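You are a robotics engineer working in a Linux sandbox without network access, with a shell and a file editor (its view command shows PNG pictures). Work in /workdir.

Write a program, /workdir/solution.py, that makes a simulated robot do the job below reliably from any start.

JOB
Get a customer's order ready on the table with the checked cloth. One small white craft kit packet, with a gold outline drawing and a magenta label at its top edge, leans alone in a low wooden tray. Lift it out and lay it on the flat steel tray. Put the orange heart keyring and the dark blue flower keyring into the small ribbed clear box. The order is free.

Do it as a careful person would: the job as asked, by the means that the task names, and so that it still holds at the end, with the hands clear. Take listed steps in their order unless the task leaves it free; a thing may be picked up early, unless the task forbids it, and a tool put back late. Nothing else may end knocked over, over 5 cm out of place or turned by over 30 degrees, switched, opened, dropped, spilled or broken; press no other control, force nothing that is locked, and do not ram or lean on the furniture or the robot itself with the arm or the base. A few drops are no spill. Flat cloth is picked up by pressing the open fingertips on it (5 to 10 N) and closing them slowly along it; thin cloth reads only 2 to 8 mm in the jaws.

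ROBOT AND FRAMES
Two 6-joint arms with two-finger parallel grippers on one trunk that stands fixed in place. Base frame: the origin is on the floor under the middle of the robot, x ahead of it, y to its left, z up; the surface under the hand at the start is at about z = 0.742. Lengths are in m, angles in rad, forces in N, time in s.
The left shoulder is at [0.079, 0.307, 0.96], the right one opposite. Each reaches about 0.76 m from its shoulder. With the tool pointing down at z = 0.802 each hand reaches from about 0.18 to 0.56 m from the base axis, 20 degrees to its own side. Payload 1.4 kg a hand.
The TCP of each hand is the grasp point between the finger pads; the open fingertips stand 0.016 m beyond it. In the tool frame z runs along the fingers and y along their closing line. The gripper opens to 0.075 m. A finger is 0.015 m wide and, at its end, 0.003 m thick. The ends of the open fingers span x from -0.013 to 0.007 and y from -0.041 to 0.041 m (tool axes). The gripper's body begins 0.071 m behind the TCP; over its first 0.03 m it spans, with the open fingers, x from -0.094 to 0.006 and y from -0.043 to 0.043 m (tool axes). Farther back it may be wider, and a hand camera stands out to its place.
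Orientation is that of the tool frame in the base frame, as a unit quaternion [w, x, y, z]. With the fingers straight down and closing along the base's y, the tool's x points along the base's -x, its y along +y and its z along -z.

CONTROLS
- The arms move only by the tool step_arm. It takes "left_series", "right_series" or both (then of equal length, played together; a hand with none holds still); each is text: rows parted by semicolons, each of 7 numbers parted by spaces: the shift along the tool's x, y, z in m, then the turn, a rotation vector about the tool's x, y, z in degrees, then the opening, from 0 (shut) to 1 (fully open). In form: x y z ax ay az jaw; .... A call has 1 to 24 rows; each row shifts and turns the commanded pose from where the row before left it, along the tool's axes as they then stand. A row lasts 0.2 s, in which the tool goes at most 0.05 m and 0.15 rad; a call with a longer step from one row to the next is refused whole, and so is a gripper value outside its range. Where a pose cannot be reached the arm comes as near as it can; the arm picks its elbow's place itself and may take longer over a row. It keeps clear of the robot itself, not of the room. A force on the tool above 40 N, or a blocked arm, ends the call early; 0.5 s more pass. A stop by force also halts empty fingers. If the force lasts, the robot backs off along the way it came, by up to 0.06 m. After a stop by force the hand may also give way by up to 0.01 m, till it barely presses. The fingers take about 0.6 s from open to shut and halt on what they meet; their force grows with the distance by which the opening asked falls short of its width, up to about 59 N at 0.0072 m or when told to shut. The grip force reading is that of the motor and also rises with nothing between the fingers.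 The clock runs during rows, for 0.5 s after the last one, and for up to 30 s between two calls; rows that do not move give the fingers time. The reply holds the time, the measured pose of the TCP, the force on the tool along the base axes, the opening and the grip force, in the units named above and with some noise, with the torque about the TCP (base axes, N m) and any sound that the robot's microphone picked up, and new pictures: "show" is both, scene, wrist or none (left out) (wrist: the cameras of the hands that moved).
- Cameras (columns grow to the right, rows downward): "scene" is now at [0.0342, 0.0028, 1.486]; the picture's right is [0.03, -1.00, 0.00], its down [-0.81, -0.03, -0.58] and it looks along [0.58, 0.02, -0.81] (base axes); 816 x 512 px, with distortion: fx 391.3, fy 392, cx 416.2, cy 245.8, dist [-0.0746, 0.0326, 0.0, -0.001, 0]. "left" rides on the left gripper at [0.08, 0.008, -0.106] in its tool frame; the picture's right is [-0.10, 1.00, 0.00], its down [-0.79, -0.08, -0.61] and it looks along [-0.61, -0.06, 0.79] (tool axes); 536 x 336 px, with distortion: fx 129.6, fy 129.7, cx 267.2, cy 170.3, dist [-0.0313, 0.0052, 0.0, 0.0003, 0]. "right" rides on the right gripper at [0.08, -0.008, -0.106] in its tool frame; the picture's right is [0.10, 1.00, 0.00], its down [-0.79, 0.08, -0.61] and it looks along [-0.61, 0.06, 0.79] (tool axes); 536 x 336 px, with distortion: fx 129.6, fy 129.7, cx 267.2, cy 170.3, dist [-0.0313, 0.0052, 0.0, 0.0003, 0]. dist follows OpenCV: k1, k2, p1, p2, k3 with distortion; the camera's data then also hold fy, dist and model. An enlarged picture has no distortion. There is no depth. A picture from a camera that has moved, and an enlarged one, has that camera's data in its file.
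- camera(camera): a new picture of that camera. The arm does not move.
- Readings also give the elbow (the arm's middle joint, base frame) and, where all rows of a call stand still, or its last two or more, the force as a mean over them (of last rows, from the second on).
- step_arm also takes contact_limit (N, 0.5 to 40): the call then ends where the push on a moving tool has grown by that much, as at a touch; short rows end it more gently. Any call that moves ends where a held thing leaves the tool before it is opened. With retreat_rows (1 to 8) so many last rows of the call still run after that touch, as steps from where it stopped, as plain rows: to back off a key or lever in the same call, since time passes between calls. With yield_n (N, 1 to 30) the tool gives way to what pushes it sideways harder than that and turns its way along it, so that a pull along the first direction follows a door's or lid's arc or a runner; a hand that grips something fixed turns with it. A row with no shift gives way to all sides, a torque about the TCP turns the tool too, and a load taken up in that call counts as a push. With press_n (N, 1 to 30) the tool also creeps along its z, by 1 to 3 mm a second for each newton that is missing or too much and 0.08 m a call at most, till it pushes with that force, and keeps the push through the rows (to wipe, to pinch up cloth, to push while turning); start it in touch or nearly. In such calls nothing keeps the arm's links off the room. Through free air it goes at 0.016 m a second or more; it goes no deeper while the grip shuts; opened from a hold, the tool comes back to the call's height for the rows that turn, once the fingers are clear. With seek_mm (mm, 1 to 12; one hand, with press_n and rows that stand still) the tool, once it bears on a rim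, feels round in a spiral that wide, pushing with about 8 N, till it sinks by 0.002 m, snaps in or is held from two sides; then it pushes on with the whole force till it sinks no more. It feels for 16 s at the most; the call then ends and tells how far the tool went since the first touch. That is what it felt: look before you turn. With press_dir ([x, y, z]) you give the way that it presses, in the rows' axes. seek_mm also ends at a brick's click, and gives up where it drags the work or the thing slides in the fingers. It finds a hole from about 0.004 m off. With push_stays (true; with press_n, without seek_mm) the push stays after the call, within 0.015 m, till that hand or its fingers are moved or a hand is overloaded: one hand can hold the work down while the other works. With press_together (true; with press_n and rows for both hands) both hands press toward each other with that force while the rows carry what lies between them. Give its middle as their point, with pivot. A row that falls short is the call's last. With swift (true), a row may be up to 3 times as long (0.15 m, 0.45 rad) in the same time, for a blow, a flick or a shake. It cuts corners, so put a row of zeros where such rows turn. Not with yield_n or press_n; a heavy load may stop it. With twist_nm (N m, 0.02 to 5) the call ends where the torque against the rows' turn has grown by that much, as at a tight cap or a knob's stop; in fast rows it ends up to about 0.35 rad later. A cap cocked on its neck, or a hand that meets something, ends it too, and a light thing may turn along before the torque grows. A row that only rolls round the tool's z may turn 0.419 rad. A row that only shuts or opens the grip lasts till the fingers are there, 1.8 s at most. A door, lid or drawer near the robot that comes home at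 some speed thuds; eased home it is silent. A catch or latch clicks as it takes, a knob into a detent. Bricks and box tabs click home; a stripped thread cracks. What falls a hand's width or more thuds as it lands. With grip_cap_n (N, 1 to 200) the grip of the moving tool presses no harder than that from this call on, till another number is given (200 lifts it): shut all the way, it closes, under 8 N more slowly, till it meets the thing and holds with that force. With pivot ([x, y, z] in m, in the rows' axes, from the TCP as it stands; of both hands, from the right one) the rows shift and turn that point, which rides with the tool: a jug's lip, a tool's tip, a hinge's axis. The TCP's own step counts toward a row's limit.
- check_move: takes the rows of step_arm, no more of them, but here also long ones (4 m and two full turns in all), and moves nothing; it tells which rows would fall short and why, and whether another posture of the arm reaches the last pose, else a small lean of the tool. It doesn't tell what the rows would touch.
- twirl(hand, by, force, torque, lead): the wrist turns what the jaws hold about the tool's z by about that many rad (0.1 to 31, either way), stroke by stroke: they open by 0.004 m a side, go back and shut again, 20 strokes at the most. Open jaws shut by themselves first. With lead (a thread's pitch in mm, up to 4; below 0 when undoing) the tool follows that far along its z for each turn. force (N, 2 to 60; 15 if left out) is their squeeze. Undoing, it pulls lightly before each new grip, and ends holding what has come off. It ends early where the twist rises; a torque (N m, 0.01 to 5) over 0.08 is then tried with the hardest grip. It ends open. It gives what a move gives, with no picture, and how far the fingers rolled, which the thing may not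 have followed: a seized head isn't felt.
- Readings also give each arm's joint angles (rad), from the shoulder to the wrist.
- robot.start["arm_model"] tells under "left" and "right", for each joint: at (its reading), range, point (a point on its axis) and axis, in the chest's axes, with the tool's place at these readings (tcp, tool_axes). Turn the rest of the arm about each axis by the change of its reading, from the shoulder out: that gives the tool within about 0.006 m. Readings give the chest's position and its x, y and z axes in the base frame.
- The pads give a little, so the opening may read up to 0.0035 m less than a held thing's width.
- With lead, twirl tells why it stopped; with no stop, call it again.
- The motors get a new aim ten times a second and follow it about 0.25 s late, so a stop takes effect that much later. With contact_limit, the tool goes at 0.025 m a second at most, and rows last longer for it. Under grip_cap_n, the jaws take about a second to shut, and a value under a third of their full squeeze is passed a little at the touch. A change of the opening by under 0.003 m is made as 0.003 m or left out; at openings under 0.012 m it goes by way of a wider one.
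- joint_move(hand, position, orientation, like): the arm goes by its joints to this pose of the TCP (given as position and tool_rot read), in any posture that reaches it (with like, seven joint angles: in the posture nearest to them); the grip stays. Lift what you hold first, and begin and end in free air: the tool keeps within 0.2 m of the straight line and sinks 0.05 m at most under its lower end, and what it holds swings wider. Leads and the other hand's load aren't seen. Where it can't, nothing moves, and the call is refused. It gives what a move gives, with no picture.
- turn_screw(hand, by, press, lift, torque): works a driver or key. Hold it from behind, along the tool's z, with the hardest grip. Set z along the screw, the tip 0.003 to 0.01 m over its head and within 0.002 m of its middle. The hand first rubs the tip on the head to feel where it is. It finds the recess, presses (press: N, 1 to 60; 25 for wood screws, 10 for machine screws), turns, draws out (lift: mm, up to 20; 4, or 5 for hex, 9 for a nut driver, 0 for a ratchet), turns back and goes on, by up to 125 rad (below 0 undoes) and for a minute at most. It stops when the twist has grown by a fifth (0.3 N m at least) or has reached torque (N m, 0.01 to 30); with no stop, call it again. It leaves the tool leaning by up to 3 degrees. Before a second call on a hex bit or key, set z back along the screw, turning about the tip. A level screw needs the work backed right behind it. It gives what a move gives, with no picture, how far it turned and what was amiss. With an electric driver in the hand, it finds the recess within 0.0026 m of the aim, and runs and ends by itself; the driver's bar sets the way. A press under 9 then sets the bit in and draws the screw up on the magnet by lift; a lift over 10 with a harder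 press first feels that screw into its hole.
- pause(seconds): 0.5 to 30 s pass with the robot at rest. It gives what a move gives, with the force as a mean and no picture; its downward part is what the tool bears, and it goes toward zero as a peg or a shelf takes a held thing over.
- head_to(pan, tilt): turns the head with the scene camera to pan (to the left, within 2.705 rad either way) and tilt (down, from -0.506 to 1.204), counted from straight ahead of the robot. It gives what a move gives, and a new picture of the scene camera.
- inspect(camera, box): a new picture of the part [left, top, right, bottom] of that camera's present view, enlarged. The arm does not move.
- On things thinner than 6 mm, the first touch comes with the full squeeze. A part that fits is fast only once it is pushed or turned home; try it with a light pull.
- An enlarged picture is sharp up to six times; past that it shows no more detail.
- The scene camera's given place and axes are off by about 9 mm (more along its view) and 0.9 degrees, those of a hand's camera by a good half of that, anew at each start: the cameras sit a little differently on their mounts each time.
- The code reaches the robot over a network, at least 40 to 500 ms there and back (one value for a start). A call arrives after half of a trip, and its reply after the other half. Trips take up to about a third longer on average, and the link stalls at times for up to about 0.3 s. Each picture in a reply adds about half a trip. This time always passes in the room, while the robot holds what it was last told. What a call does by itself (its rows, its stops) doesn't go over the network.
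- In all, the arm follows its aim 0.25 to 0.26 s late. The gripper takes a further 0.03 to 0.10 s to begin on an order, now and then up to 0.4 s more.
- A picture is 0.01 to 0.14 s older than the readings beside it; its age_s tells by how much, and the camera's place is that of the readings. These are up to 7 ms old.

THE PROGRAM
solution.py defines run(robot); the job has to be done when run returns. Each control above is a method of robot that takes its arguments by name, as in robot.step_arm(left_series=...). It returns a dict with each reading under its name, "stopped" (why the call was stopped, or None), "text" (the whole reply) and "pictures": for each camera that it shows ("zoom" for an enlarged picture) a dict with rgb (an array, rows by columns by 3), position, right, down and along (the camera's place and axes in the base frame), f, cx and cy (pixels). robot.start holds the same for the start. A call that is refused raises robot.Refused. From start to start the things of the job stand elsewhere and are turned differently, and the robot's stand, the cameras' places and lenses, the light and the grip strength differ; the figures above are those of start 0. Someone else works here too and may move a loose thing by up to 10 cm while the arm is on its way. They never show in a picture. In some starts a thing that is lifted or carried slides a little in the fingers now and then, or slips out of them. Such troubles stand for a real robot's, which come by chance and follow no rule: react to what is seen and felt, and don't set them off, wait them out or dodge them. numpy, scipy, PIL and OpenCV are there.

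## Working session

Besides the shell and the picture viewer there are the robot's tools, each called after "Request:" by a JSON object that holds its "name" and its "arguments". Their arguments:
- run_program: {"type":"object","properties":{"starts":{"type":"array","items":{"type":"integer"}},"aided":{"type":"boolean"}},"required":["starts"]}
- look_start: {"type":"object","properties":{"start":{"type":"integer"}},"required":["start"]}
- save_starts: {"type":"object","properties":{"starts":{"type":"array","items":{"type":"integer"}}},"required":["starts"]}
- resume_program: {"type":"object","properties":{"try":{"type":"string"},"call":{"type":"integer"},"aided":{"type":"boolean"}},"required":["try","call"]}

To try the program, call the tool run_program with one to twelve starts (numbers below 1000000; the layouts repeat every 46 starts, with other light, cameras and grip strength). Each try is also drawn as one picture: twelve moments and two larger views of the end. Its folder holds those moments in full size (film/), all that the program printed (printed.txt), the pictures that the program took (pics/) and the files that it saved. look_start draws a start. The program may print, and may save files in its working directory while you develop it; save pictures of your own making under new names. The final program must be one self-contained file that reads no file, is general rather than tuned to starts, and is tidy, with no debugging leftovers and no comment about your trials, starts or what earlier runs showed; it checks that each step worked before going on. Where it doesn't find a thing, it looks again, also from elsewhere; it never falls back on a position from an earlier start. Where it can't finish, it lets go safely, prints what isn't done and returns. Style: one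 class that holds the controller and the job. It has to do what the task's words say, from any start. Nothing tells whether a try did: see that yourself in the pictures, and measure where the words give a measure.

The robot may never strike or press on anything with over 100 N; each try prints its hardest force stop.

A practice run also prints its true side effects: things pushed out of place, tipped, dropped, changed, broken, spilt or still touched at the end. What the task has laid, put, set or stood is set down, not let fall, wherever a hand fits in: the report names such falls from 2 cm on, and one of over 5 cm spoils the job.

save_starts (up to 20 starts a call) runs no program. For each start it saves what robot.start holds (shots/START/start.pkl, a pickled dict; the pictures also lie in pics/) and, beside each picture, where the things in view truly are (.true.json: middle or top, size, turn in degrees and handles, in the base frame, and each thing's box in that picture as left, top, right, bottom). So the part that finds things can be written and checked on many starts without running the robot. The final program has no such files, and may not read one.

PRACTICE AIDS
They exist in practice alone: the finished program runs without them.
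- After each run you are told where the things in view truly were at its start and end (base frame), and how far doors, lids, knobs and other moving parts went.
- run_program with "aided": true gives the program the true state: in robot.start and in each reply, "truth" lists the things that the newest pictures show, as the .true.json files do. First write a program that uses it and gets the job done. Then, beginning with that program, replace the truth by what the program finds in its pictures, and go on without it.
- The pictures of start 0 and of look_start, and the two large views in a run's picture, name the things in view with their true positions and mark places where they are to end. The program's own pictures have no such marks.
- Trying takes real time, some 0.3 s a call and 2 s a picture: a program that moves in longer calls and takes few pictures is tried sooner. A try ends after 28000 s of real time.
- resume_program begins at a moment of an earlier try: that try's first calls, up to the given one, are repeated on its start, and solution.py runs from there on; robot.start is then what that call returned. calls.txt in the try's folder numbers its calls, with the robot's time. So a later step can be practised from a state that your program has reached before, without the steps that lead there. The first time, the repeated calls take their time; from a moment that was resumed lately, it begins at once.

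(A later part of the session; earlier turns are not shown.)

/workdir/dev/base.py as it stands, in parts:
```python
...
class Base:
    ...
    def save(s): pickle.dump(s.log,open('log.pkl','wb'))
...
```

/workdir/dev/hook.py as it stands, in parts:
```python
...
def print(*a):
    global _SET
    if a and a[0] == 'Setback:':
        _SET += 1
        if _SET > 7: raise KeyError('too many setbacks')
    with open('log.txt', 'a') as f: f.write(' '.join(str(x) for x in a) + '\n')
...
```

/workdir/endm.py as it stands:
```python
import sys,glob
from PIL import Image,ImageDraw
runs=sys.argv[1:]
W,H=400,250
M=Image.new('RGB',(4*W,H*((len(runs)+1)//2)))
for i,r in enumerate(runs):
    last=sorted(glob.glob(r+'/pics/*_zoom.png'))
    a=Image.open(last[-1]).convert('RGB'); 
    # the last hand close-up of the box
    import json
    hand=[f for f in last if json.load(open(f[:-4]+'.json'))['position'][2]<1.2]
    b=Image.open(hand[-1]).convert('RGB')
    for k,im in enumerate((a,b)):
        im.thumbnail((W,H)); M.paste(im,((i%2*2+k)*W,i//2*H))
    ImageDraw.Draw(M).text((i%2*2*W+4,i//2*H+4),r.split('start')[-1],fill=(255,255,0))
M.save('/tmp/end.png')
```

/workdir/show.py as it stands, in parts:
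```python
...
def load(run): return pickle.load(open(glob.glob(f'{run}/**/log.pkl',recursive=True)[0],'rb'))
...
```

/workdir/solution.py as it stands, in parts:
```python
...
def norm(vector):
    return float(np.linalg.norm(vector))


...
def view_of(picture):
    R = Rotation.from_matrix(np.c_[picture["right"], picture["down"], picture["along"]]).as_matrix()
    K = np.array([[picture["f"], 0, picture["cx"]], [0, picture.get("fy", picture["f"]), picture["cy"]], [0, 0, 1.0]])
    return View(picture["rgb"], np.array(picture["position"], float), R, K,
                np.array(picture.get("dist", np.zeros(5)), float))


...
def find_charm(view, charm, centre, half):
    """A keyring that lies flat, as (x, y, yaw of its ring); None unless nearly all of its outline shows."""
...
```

View /tmp/m.png

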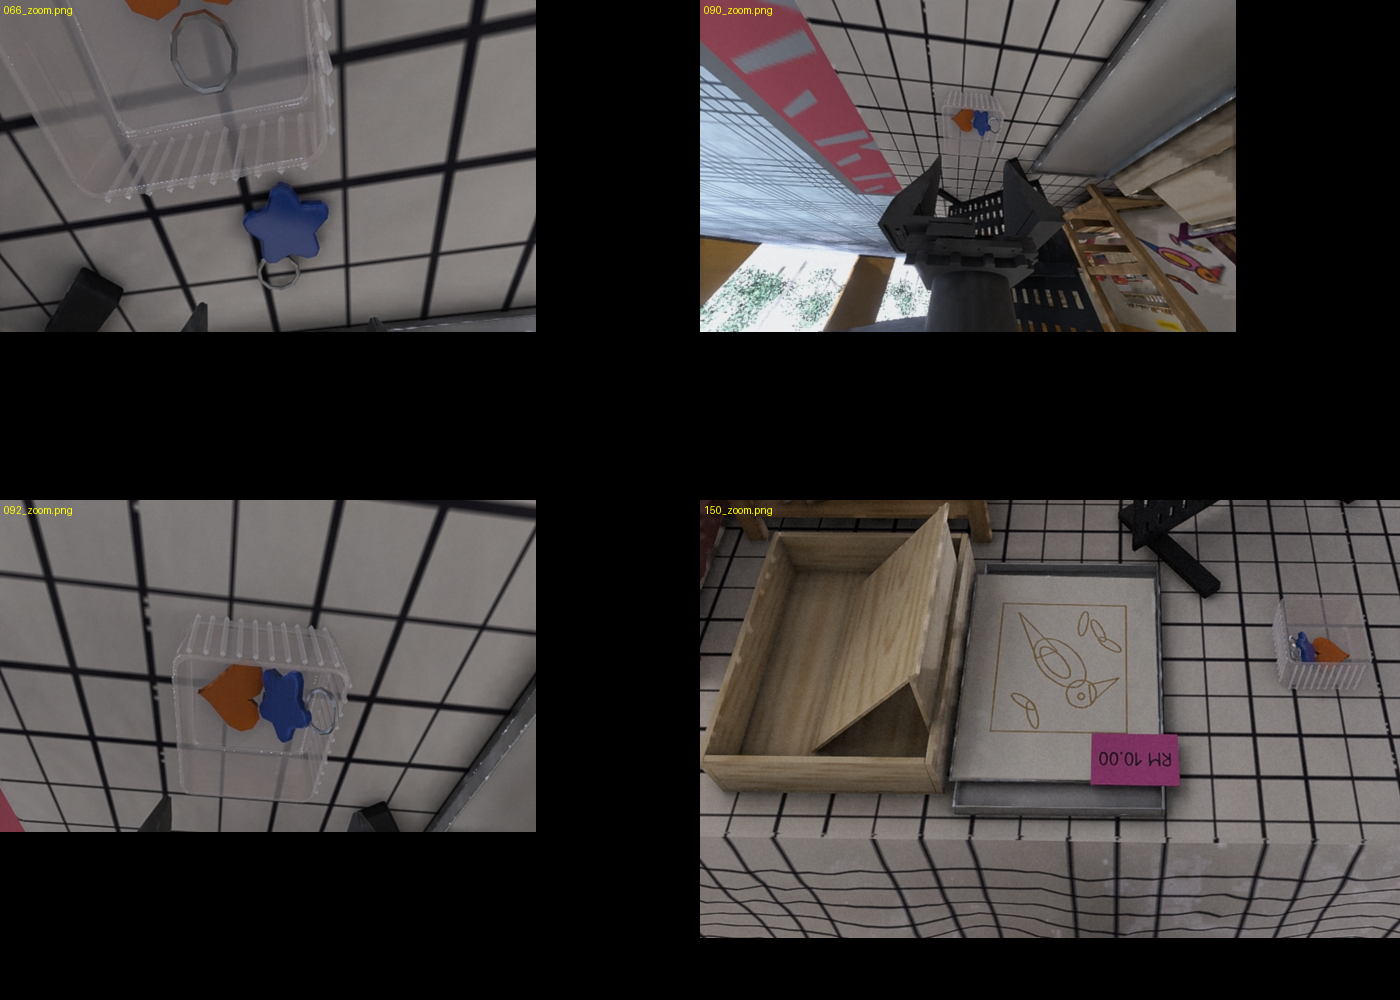

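Request:
{"name": "run_program", "arguments": {"starts": [204,205,206,207,208,209,210,211,212,213,214,215]}}

```text
start 204: the program ran to its end; ended at 211 s after 116 calls; force stops 0; side effects: none; picture: runs/033_start204/film.png
truly, at the start (base frame, m): bird small batik kit middle [0.53, 0.317, 0.827], turned 180.0 degrees; bun tray middle [0.5, 0.1, 0.751], turned 180.0 degrees; heart keyring middle [0.369, -0.066, 0.745], turned -86.0 degrees; ribbed clear box middle [0.416, -0.234, 0.767], turned -26.0 degrees; flower keyring middle [0.509, -0.081, 0.745], turned -84.0 degrees; wooden small kit tray middle [0.51, 0.32, 0.82], turned 180.0 degrees; wooden big kit tray middle [0.685, 0.615, 1.03], turned 180.0 degrees; heart keyring middle [0.688, -0.036, 0.949], turned -141.0 degrees
truly, at the end (base frame, m): bird small batik kit middle [0.509, 0.098, 0.761], turned 92.0 degrees; bun tray middle [0.5, 0.1, 0.751], turned -180.0 degrees; heart keyring middle [0.414, -0.232, 0.749], turned -116.0 degrees; ribbed clear box middle [0.416, -0.234, 0.767], turned -26.0 degrees; flower keyring middle [0.416, -0.235, 0.755], turned -117.0 degrees; wooden small kit tray middle [0.51, 0.32, 0.82], turned 180.0 degrees; wooden big kit tray middle [0.685, 0.615, 1.03], turned 180.0 degrees; flower large batik kit middle [0.685, 0.569, 1.111], turned 180.0 degrees

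start 205: the program ran to its end; ended at 190 s after 124 calls; force stops 0; side effects: none; picture: runs/033_start205/film.png
truly, at the start (base frame, m): bird small batik kit middle [0.58, 0.267, 0.827], turned 180.0 degrees; bun tray middle [0.55, 0.05, 0.751], turned 180.0 degrees; heart keyring middle [0.472, -0.129, 0.745], turned 52.0 degrees; ribbed clear box middle [0.531, -0.282, 0.767], turned -173.0 degrees; flower keyring middle [0.6, -0.146, 0.745], turned -96.0 degrees; wooden small kit tray middle [0.56, 0.27, 0.82], turned 180.0 degrees; heart keyring middle [0.738, -0.086, 0.949], turned -141.0 degrees
truly, at the end (base frame, m): bird small batik kit middle [0.557, 0.046, 0.761], turned 91.0 degrees; bun tray middle [0.55, 0.05, 0.751], turned 180.0 degrees; heart keyring middle [0.527, -0.289, 0.749], turned -177.0 degrees; ribbed clear box middle [0.531, -0.283, 0.767], turned -173.0 degrees; flower keyring middle [0.532, -0.283, 0.756], turned -77.0 degrees; wooden small kit tray middle [0.56, 0.269, 0.82], turned 180.0 degrees

start 206: the program ran to its end; ended at 208 s after 118 calls; force stops 0; side effects: none; picture: runs/033_start206/film.png
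truly, at the start (base frame, m): bird small batik kit middle [0.53, 0.267, 0.827], turned 180.0 degrees; bun tray middle [0.5, 0.05, 0.751], turned 180.0 degrees; heart keyring middle [0.388, -0.271, 0.745], turned 46.0 degrees; ribbed clear box middle [0.524, -0.213, 0.767], turned -80.0 degrees; flower keyring middle [0.553, -0.111, 0.745], turned -158.0 degrees; wooden small kit tray middle [0.51, 0.27, 0.82], turned 180.0 degrees; heart keyring middle [0.688, -0.086, 0.949], turned -141.0 degrees; star keyring middle [0.689, -0.088, 1.169], turned -141.0 degrees; wooden big kit tray middle [0.685, 0.565, 1.03], turned 180.0 degrees; star keyring middle [0.735, -0.144, 0.949], turned -141.0 degrees; flower large batik kit middle [0.685, 0.519, 1.111], turned 180.0 degrees; fish large batik kit middle [0.685, 0.527, 1.106], turned 180.0 degrees; turtle large batik kit middle [0.685, 0.51, 1.119], turned 180.0 degrees; butterfly large batik kit middle [0.685, 0.536, 1.104], turned 180.0 degrees
truly, at the end (base frame, m): bird small batik kit middle [0.506, 0.041, 0.764], turned 90.0 degrees; bun tray middle [0.5, 0.05, 0.751], turned 180.0 degrees; heart keyring middle [0.522, -0.219, 0.749], turned -169.0 degrees; ribbed clear box middle [0.524, -0.213, 0.767], turned -80.0 degrees; flower keyring middle [0.524, -0.217, 0.756], turned 137.0 degrees; wooden small kit tray middle [0.51, 0.27, 0.82], turned 180.0 degrees; wooden big kit tray middle [0.685, 0.565, 1.03], turned 180.0 degrees

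start 207: the program ran to its end; ended at 227 s after 138 calls; force stops 0; side effects: none; picture: runs/033_start207/film.png
truly, at the start (base frame, m): bird small batik kit middle [0.529, 0.217, 0.827], turned 180.0 degrees; bun tray middle [0.5, 0.0, 0.751], turned 180.0 degrees; heart keyring middle [0.401, -0.239, 0.745], turned -11.0 degrees; ribbed clear box middle [0.529, -0.316, 0.767], turned 102.0 degrees; flower keyring middle [0.45, -0.146, 0.745], turned 114.0 degrees; heart keyring middle [0.688, -0.136, 0.949], turned -141.0 degrees; wooden small kit tray middle [0.51, 0.22, 0.82], turned 180.0 degrees; star keyring middle [0.735, -0.194, 0.949], turned -141.0 degrees; star keyring middle [0.689, -0.138, 1.169], turned -141.0 degrees; wooden big kit tray middle [0.685, 0.515, 1.03], turned 180.0 degrees; pegboard stand middle [0.756, -0.205, 1.06], turned 129.0 degrees; fish large batik kit middle [0.685, 0.477, 1.106], turned 180.0 degrees; butterfly large batik kit middle [0.685, 0.486, 1.104], turned 180.0 degrees; flower large batik kit middle [0.685, 0.469, 1.111], turned 180.0 degrees; flower keyring middle [0.778, -0.25, 0.949], turned -141.0 degrees; turtle large batik kit middle [0.685, 0.46, 1.119], turned 180.0 degrees
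truly, at the end (base frame, m): bird small batik kit middle [0.5, -0.011, 0.764], turned 90.0 degrees; bun tray middle [0.5, 0.0, 0.751], turned 180.0 degrees; heart keyring middle [0.526, -0.319, 0.749], turned 11.0 degrees; ribbed clear box middle [0.528, -0.317, 0.767], turned 101.0 degrees; flower keyring middle [0.518, -0.326, 0.756], turned 155.0 degrees; wooden small kit tray middle [0.51, 0.22, 0.82], turned 180.0 degrees; wooden big kit tray middle [0.685, 0.515, 1.03], turned 180.0 degrees; butterfly large batik kit middle [0.685, 0.486, 1.104], turned 180.0 degrees; fish large batik kit middle [0.685, 0.477, 1.106], turned 180.0 degrees; flower large batik kit middle [0.685, 0.469, 1.111], turned 180.0 degrees; turtle large batik kit middle [0.685, 0.46, 1.119], turned 180.0 degrees
Setback: the fingers missed the orange heart keyring

start 208: the program ran to its end; ended at 202 s after 128 calls; force stops 0; side effects: none; picture: runs/033_start208/film.png
truly, at the start (base frame, m): bird small batik kit middle [0.53, 0.267, 0.827], turned 180.0 degrees; bun tray middle [0.5, 0.05, 0.751], turned 180.0 degrees; heart keyring middle [0.354, -0.154, 0.745], turned 174.0 degrees; ribbed clear box middle [0.518, -0.279, 0.767], turned 90.0 degrees; flower keyring middle [0.539, -0.178, 0.745], turned -92.0 degrees; heart keyring middle [0.688, -0.086, 0.949], turned -141.0 degrees; wooden small kit tray middle [0.51, 0.27, 0.82], turned 180.0 degrees; star keyring middle [0.735, -0.144, 0.949], turned -141.0 degrees; star keyring middle [0.689, -0.088, 1.169], turned -141.0 degrees; wooden big kit tray middle [0.685, 0.565, 1.03], turned 180.0 degrees; turtle large batik kit middle [0.685, 0.51, 1.119], turned 180.0 degrees; flower large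 batik kit middle [0.685, 0.519, 1.111], turned 180.0 degrees; fish large batik kit middle [0.685, 0.527, 1.106], turned 180.0 degrees; butterfly large batik kit middle [0.685, 0.536, 1.104], turned 180.0 degrees; pegboard stand middle [0.756, -0.155, 1.06], turned 129.0 degrees; flower keyring middle [0.778, -0.2, 0.949], turned -141.0 degrees
truly, at the end (base frame, m): bird small batik kit middle [0.5, 0.041, 0.764], turned 89.0 degrees; bun tray middle [0.498, 0.05, 0.751], turned 180.0 degrees; heart keyring middle [0.52, -0.289, 0.749], turned -141.0 degrees; ribbed clear box middle [0.518, -0.279, 0.767], turned 90.0 degrees; flower keyring middle [0.517, -0.282, 0.756], turned -9.0 degrees; wooden small kit tray middle [0.51, 0.269, 0.82], turned -180.0 degrees; wooden big kit tray middle [0.685, 0.565, 1.03], turned 180.0 degrees

start 209: the program ran to its end; ended at 252 s after 126 calls; force stops 0; side effects: none; picture: runs/033_start209/film.png
truly, at the start (base frame, m): bird small batik kit middle [0.53, 0.267, 0.827], turned 180.0 degrees; bun tray middle [0.5, 0.05, 0.751], turned 180.0 degrees; heart keyring middle [0.397, -0.1, 0.745], turned 66.0 degrees; ribbed clear box middle [0.496, -0.271, 0.767], turned -70.0 degrees; flower keyring middle [0.536, -0.106, 0.745], turned -161.0 degrees; wooden small kit tray middle [0.51, 0.27, 0.82], turned 180.0 degrees; heart keyring middle [0.688, -0.086, 0.949], turned -141.0 degrees; wooden big kit tray middle [0.685, 0.565, 1.03], turned 180.0 degrees; flower large batik kit middle [0.685, 0.519, 1.111], turned 180.0 degrees; fish large batik kit middle [0.685, 0.527, 1.106], turned 180.0 degrees; butterfly large batik kit middle [0.685, 0.536, 1.104], turned 180.0 degrees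; turtle large batik kit middle [0.685, 0.51, 1.119], turned 180.0 degrees; star keyring middle [0.689, -0.088, 1.169], turned -141.0 degrees; star keyring middle [0.735, -0.144, 0.949], turned -141.0 degrees
truly, at the end (base frame, m): bird small batik kit middle [0.506, 0.047, 0.761], turned 91.0 degrees; bun tray middle [0.5, 0.05, 0.751], turned 180.0 degrees; heart keyring middle [0.499, -0.277, 0.749], turned -157.0 degrees; ribbed clear box middle [0.496, -0.272, 0.767], turned -70.0 degrees; flower keyring middle [0.49, -0.279, 0.756], turned 146.0 degrees; wooden small kit tray middle [0.51, 0.268, 0.82], turned 180.0 degrees; wooden big kit tray middle [0.685, 0.565, 1.03], turned 180.0 degrees; butterfly large batik kit middle [0.685, 0.536, 1.104], turned 180.0 degrees; fish large batik kit middle [0.685, 0.527, 1.106], turned 180.0 degrees; flower large batik kit middle [0.685, 0.519, 1.111], turned 180.0 degrees; turtle large batik kit middle [0.685, 0.51, 1.119], turned 180.0 degrees

start 210: the program ran to its end; ended at 205 s after 122 calls; force stops 0; side effects: none; picture: runs/033_start210/film.png
truly, at the start (base frame, m): bird small batik kit middle [0.529, 0.317, 0.827], turned -180.0 degrees; bun tray middle [0.5, 0.1, 0.751], turned -180.0 degrees; heart keyring middle [0.412, -0.061, 0.745], turned 83.0 degrees; ribbed clear box middle [0.533, -0.22, 0.767], turned -5.0 degrees; flower keyring middle [0.498, -0.064, 0.745], turned 148.0 degrees; wooden small kit tray middle [0.51, 0.32, 0.82], turned -180.0 degrees; heart keyring middle [0.688, -0.036, 0.949], turned -141.0 degrees; star keyring middle [0.735, -0.094, 0.949], turned -141.0 degrees; star keyring middle [0.69, -0.038, 1.169], turned -141.0 degrees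; wooden big kit tray middle [0.685, 0.615, 1.03], turned 180.0 degrees
truly, at the end (base frame, m): bird small batik kit middle [0.506, 0.098, 0.761], turned 92.0 degrees; bun tray middle [0.498, 0.1, 0.751], turned 180.0 degrees; heart keyring middle [0.531, -0.213, 0.749], turned -7.0 degrees; ribbed clear box middle [0.533, -0.22, 0.767], turned -5.0 degrees; flower keyring middle [0.528, -0.219, 0.756], turned 80.0 degrees; wooden small kit tray middle [0.51, 0.32, 0.82], turned -180.0 degrees; wooden big kit tray middle [0.685, 0.615, 1.03], turned 180.0 degrees; flower large batik kit middle [0.685, 0.569, 1.111], turned -180.0 degrees; turtle large batik kit middle [0.685, 0.56, 1.119], turned -180.0 degrees; fish large batik kit middle [0.685, 0.577, 1.106], turned 180.0 degrees; butterfly large batik kit middle [0.685, 0.586, 1.104], turned 180.0 degrees

start 211: the program ran to its end; ended at 184 s after 118 calls; force stops 0; side effects: none; picture: runs/033_start211/film.png
truly, at the start (base frame, m): bird small batik kit middle [0.48, 0.267, 0.827], turned 180.0 degrees; bun tray middle [0.45, 0.05, 0.751], turned 180.0 degrees; heart keyring middle [0.369, -0.131, 0.745], turned -119.0 degrees; ribbed clear box middle [0.383, -0.282, 0.767], turned 113.0 degrees; flower keyring middle [0.474, -0.107, 0.745], turned 155.0 degrees; heart keyring middle [0.638, -0.086, 0.949], turned -141.0 degrees; wooden small kit tray middle [0.46, 0.27, 0.82], turned 180.0 degrees; star keyring middle [0.685, -0.144, 0.949], turned -141.0 degrees; wooden big kit tray middle [0.635, 0.565, 1.03], turned 180.0 degrees; star keyring middle [0.639, -0.088, 1.169], turned -141.0 degrees; flower keyring middle [0.728, -0.2, 0.949], turned -141.0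 degrees; pegboard stand middle [0.706, -0.155, 1.06], turned 129.0 degrees; flower large batik kit middle [0.635, 0.519, 1.111], turned 180.0 degrees; fish large batik kit middle [0.635, 0.527, 1.106], turned 180.0 degrees; turtle large batik kit middle [0.635, 0.51, 1.119], turned 180.0 degrees; butterfly large batik kit middle [0.635, 0.536, 1.104], turned 180.0 degrees
truly, at the end (base frame, m): bird small batik kit middle [0.45, 0.039, 0.764], turned 91.0 degrees; bun tray middle [0.45, 0.05, 0.751], turned 180.0 degrees; heart keyring middle [0.38, -0.283, 0.749], turned -68.0 degrees; ribbed clear box middle [0.383, -0.282, 0.767], turned 113.0 degrees; flower keyring middle [0.378, -0.284, 0.756], turned 115.0 degrees; wooden small kit tray middle [0.46, 0.269, 0.82], turned 180.0 degrees; wooden big kit tray middle [0.635, 0.565, 1.03], turned 180.0 degrees; fish large batik kit middle [0.635, 0.527, 1.106], turned 180.0 degrees; flower large batik kit middle [0.635, 0.519, 1.111], turned 180.0 degrees; butterfly large batik kit middle [0.635, 0.536, 1.104], turned 180.0 degrees; turtle large batik kit middle [0.635, 0.51, 1.119], turned 180.0 degrees

start 212: the program ran to its end; ended at 183 s after 115 calls; force stops 0; side effects: none; picture: runs/033_start212/film.png
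truly, at the start (base frame, m): bird small batik kit middle [0.53, 0.267, 0.827], turned 180.0 degrees; bun tray middle [0.5, 0.05, 0.751], turned 180.0 degrees; heart keyring middle [0.351, -0.115, 0.745], turned -176.0 degrees; ribbed clear box middle [0.457, -0.303, 0.767], turned 20.0 degrees; flower keyring middle [0.513, -0.146, 0.745], turned -60.0 degrees; wooden small kit tray middle [0.51, 0.27, 0.82], turned 180.0 degrees; heart keyring middle [0.688, -0.086, 0.949], turned -141.0 degrees; wooden big kit tray middle [0.685, 0.565, 1.03], turned 180.0 degrees; flower large batik kit middle [0.685, 0.519, 1.111], turned 180.0 degrees; turtle large batik kit middle [0.685, 0.51, 1.119], turned 180.0 degrees; fish large batik kit middle [0.685, 0.527, 1.106], turned 180.0 degrees; butterfly large batik kit middle [0.685, 0.536, 1.104], turned 180.0 degrees; star keyring middle [0.689, -0.088, 1.169], turned -141.0 degrees
truly, at the end (base frame, m): bird small batik kit middle [0.506, 0.046, 0.761], turned 91.0 degrees; bun tray middle [0.5, 0.05, 0.751], turned 180.0 degrees; heart keyring middle [0.458, -0.307, 0.749], turned -111.0 degrees; ribbed clear box middle [0.457, -0.303, 0.767], turned 20.0 degrees; flower keyring middle [0.459, -0.304, 0.756], turned -75.0 degrees; wooden small kit tray middle [0.51, 0.27, 0.82], turned 180.0 degrees; wooden big kit tray middle [0.685, 0.565, 1.03], turned 180.0 degrees; butterfly large batik kit middle [0.685, 0.536, 1.104], turned 180.0 degrees; fish large batik kit middle [0.685, 0.527, 1.106], turned 180.0 degrees; flower large batik kit middle [0.685, 0.519, 1.111], turned 180.0 degrees; turtle large batik kit middle [0.685, 0.51, 1.119], turned 180.0 degrees

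start 213: the program ran to its end; ended at 200 s after 113 calls; force stops 0; side effects: none; picture: runs/033_start213/film.png
truly, at the start (base frame, m): bird small batik kit middle [0.53, 0.267, 0.827], turned 180.0 degrees; bun tray middle [0.5, 0.05, 0.751], turned 180.0 degrees; heart keyring middle [0.411, -0.117, 0.745], turned -167.0 degrees; ribbed clear box middle [0.481, -0.272, 0.767], turned -1.0 degrees; flower keyring middle [0.545, -0.146, 0.745], turned -130.0 degrees; wooden small kit tray middle [0.51, 0.27, 0.82], turned 180.0 degrees; heart keyring middle [0.688, -0.086, 0.949], turned -141.0 degrees; wooden big kit tray middle [0.685, 0.565, 1.03], turned 180.0 degrees; star keyring middle [0.689, -0.088, 1.169], turned -141.0 degrees; star keyring middle [0.735, -0.144, 0.949], turned -141.0 degrees; flower large batik kit middle [0.685, 0.519, 1.111], turned 180.0 degrees; fish large batik kit middle [0.685, 0.527, 1.106], turned 180.0 degrees; turtle large batik kit middle [0.685, 0.51, 1.119], turned 180.0 degrees; butterfly large batik kit middle [0.685, 0.536, 1.104], turned 180.0 degrees
truly, at the end (base frame, m): bird small batik kit middle [0.506, 0.047, 0.761], turned 91.0 degrees; bun tray middle [0.499, 0.05, 0.751], turned 180.0 degrees; heart keyring middle [0.482, -0.272, 0.749], turned -95.0 degrees; ribbed clear box middle [0.481, -0.272, 0.767], turned -1.0 degrees; flower keyring middle [0.483, -0.27, 0.756], turned -85.0 degrees; wooden small kit tray middle [0.51, 0.269, 0.82], turned 180.0 degrees; wooden big kit tray middle [0.685, 0.565, 1.03], turned 180.0 degrees

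start 214: the program ran to its end; ended at 208 s after 134 calls; force stops 0; side effects: none; picture: runs/033_start214/film.png
truly, at the start (base frame, m): bird small batik kit middle [0.529, 0.217, 0.827], turned 180.0 degrees; bun tray middle [0.5, 0.0, 0.751], turned 180.0 degrees; heart keyring middle [0.366, -0.31, 0.745], turned 156.0 degrees; ribbed clear box middle [0.481, -0.328, 0.767], turned 144.0 degrees; flower keyring middle [0.508, -0.206, 0.745], turned -169.0 degrees; wooden small kit tray middle [0.51, 0.22, 0.82], turned 180.0 degrees; heart keyring middle [0.688, -0.136, 0.949], turned -141.0 degrees; wooden big kit tray middle [0.685, 0.515, 1.03], turned 180.0 degrees; star keyring middle [0.735, -0.194, 0.949], turned -141.0 degrees; star keyring middle [0.689, -0.138, 1.169], turned -141.0 degrees; fish large batik kit middle [0.685, 0.477, 1.106], turned 180.0 degrees; flower large batik kit middle [0.685, 0.469, 1.111], turned 180.0 degrees; butterfly large batik kit middle [0.685, 0.486, 1.104], turned 180.0 degrees; turtle large batik kit middle [0.685, 0.46, 1.119], turned 180.0 degrees; pegboard stand middle [0.756, -0.205, 1.06], turned 129.0 degrees
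truly, at the end (base frame, m): bird small batik kit middle [0.509, -0.009, 0.764], turned 90.0 degrees; bun tray middle [0.5, 0.0, 0.751], turned 180.0 degrees; heart keyring middle [0.482, -0.328, 0.749], turned -128.0 degrees; ribbed clear box middle [0.481, -0.328, 0.767], turned 144.0 degrees; flower keyring middle [0.484, -0.329, 0.755], turned -126.0 degrees; wooden big kit tray middle [0.685, 0.515, 1.03], turned 180.0 degrees; wooden small kit tray middle [0.51, 0.22, 0.82], turned 180.0 degrees; butterfly large batik kit middle [0.685, 0.486, 1.104], turned 180.0 degrees; fish large batik kit middle [0.685, 0.477, 1.106], turned 180.0 degrees; flower large batik kit middle [0.685, 0.469, 1.111], turned 180.0 degrees; turtle large batik kit middle [0.685, 0.46, 1.119], turned 180.0 degrees
Setback: the right hand was stopped: stopped in row 4 (right hand): the held thing left the tool; the commanded pose is now the measured one

start 215: the program ran to its end; ended at 260 s after 143 calls; force stops 0; side effects: none; picture: runs/033_start215/film.png
truly, at the start (base frame, m): bird small batik kit middle [0.58, 0.267, 0.827], turned 180.0 degrees; bun tray middle [0.55, 0.05, 0.751], turned 180.0 degrees; heart keyring middle [0.491, -0.127, 0.745], turned 68.0 degrees; ribbed clear box middle [0.516, -0.28, 0.767], turned -147.0 degrees; flower keyring middle [0.575, -0.112, 0.745], turned -176.0 degrees; wooden small kit tray middle [0.56, 0.27, 0.82], turned 180.0 degrees; heart keyring middle [0.738, -0.086, 0.949], turned -141.0 degrees
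truly, at the end (base frame, m): bird small batik kit middle [0.55, 0.047, 0.761], turned 92.0 degrees; bun tray middle [0.549, 0.05, 0.751], turned 180.0 degrees; heart keyring middle [0.569, -0.231, 0.749], turned 115.0 degrees; ribbed clear box middle [0.568, -0.234, 0.767], turned -146.0 degrees; flower keyring middle [0.569, -0.239, 0.756], turned 162.0 degrees; wooden small kit tray middle [0.56, 0.269, 0.82], turned 180.0 degrees
```

```bash
cd /workdir && md5sum solution.py runs/033_start215/solution.py runs/030_start190/solution.py runs/031_start36/solution.py && cat runs/03[0-3]_*/printed.txt | sed 's/stopped in row [0-9]* //' | sort | uniq -c && grep -l . runs/03[0-3]_*/printed.txt | tr '\n' ' ' && python3 endm.py runs/033_start2{04,05,06,07,08,09,10,11,12,13,14,15} && python3 - <<'E'
from PIL import Image
im=Image.open('/tmp/end.png'); im.resize((im.width*3//4,im.height*3//4),Image.LANCZOS).save('/tmp/end.png')
E
sed -n 1,200p runs/033_start214/calls.txt | grep -n joint_move; sed -n 1,200p runs/030_start193/calls.txt | grep -n joint_move;  sed -n 1,200p runs/030_start190/calls.txt | grep -n joint_move
```

```text
d3e229a1997826145a3404e381e1c1c7  solution.py
d3e229a1997826145a3404e381e1c1c7  runs/033_start215/solution.py
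d3e229a1997826145a3404e381e1c1c7  runs/030_start190/solution.py
d3e229a1997826145a3404e381e1c1c7  runs/031_start36/solution.py
      4 Setback: the fingers missed the dark blue flower keyring
      5 Setback: the fingers missed the orange heart keyring
      2 Setback: the left hand was stopped: (right hand): the held thing left the tool; the commanded pose is now the measured one
      2 Setback: the right hand was stopped: (right hand): the held thing left the tool; the commanded pose is now the measured one
runs/030_start190/printed.txt runs/030_start193/printed.txt runs/030_start194/printed.txt runs/030_start197/printed.txt runs/030_start199/printed.txt runs/031_start37/printed.txt runs/031_start43/printed.txt runs/032_start83/printed.txt runs/032_start87/printed.txt runs/032_start88/printed.txt runs/033_start207/printed.txt runs/033_start214/printed.txt 33:33 59.3 s joint_move
34:34 60.1 s joint_move
112:112 189.7 s joint_move
113:113 190.5 s joint_move
90:90 136.6 s joint_move
91:91 137.4 s joint_move
```

View /tmp/end.png

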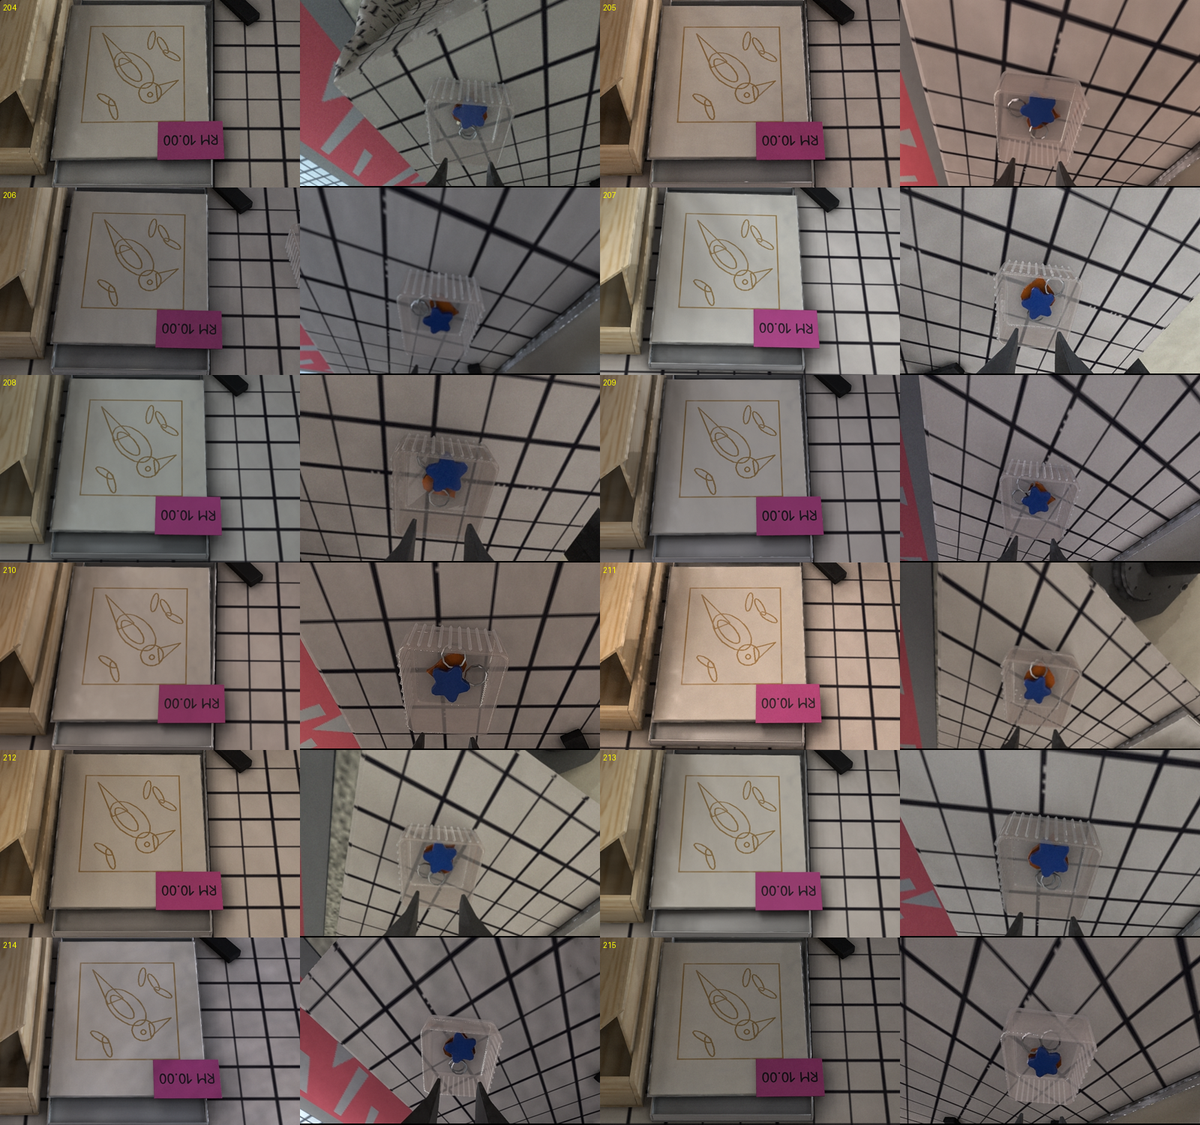

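View /workdir/runs/033_start214/film.png

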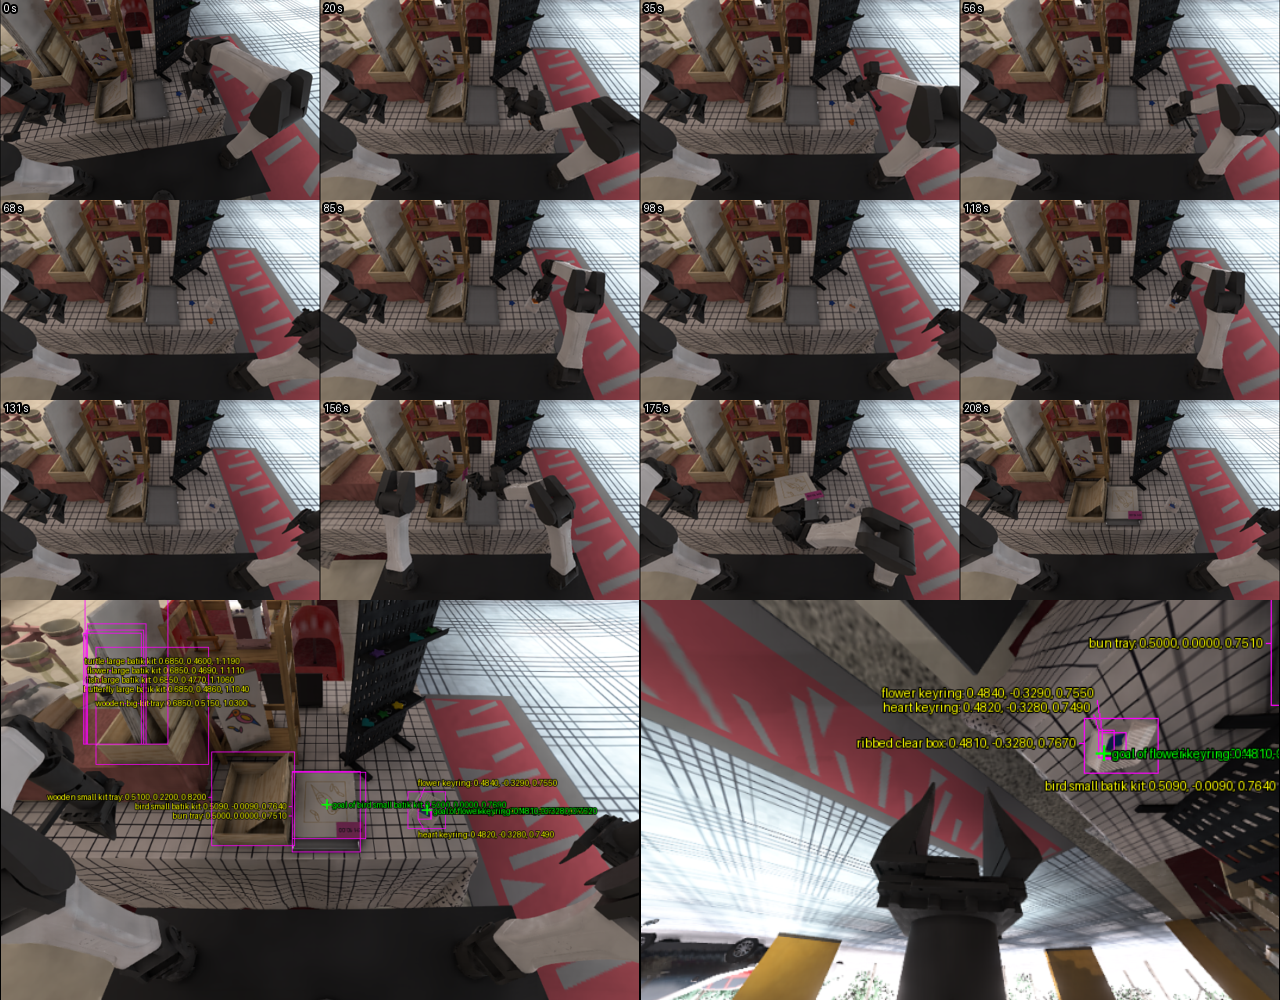

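```bash
cd /workdir && python3 - <<'E'
import glob,json,numpy as np
from PIL import Image,ImageDraw
import solution as S
def view(f):
    d=json.load(open(f[:-4]+'.json')); d['rgb']=np.array(Image.open(f).convert('RGB')); return S.view_of(d)
for run,ch in (('030_start193',S.HEART),('030_start194',S.FLOWER),('030_start197',S.HEART),('030_start199',S.FLOWER),('031_start37',S.FLOWER),('031_start43',S.HEART),('032_start83',S.FLOWER),('032_start88',S.HEART),('033_start207',S.HEART)):
    seen=[]
    for f in sorted(glob.glob(f'runs/{run}/pics/*_zoom.png'))[:22]:
        v=view(f)
        if v.p[2]>1.3:
            p=S.find_charm(v,ch,np.array([.48,-.2]),.26)
            if p is not None: seen.append(p[:2])
    print(run,ch.name,[round(1e3*S.norm(p-seen[0])) for p in seen])
M=Image.new('RGB',(1200,300))
for i,(run,n) in enumerate((('030_start190',91),('030_start193',113))):
    calls=[l.split() for l in open(f'runs/{run}/calls.txt') if l[0].isdigit()]
    k=sum(1 for c in calls if c[-1]=='inspect' and int(c[0])<=n)
    Z=sorted(glob.glob(f'runs/{run}/pics/*_zoom.png'))
    for j in (0,1):
        im=Image.open(Z[k+j]).convert('RGB'); im.thumbnail((300,300)); M.paste(im,((2*i+j)*300,0)); ImageDraw.Draw(M).text(((2*i+j)*300+4,4),run[-3:]+' '+Z[k+j][-12:],fill=(255,255,0))
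M.save('/tmp/m.png')
E
md5sum solution.py
```

```text
030_start193 orange heart keyring [0, 0, 0, 0, 94, 168]
030_start194 dark blue flower keyring [0, 0, 0, 0, 0, 76, 195, 195]
030_start197 orange heart keyring [0, 0, 0, 83]
030_start199 dark blue flower keyring [0, 0, 0, 0, 0, 80]
031_start37 dark blue flower keyring [0, 0, 0, 0, 0, 91]
031_start43 orange heart keyring [0, 0, 0, 81]
032_start83 dark blue flower keyring [0, 0, 0, 0, 0, 98]
032_start88 orange heart keyring [0, 0, 0, 0, 70, 181]
033_start207 orange heart keyring [0, 0, 0, 0, 94, 151]
d3e229a1997826145a3404e381e1c1c7  solution.py
```

View /tmp/m.png

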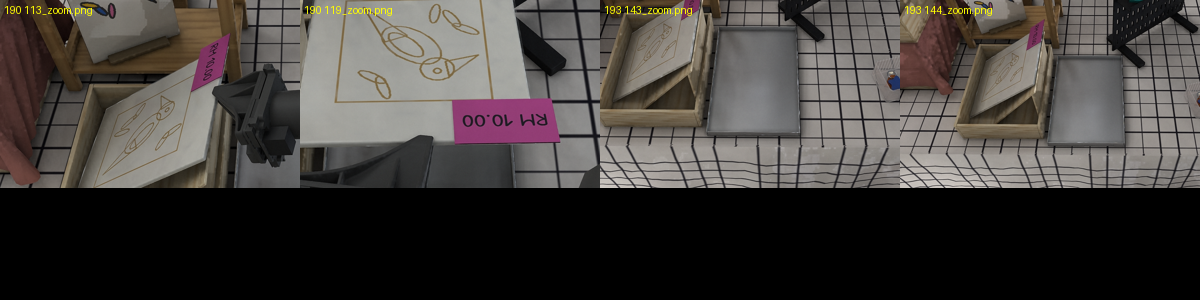

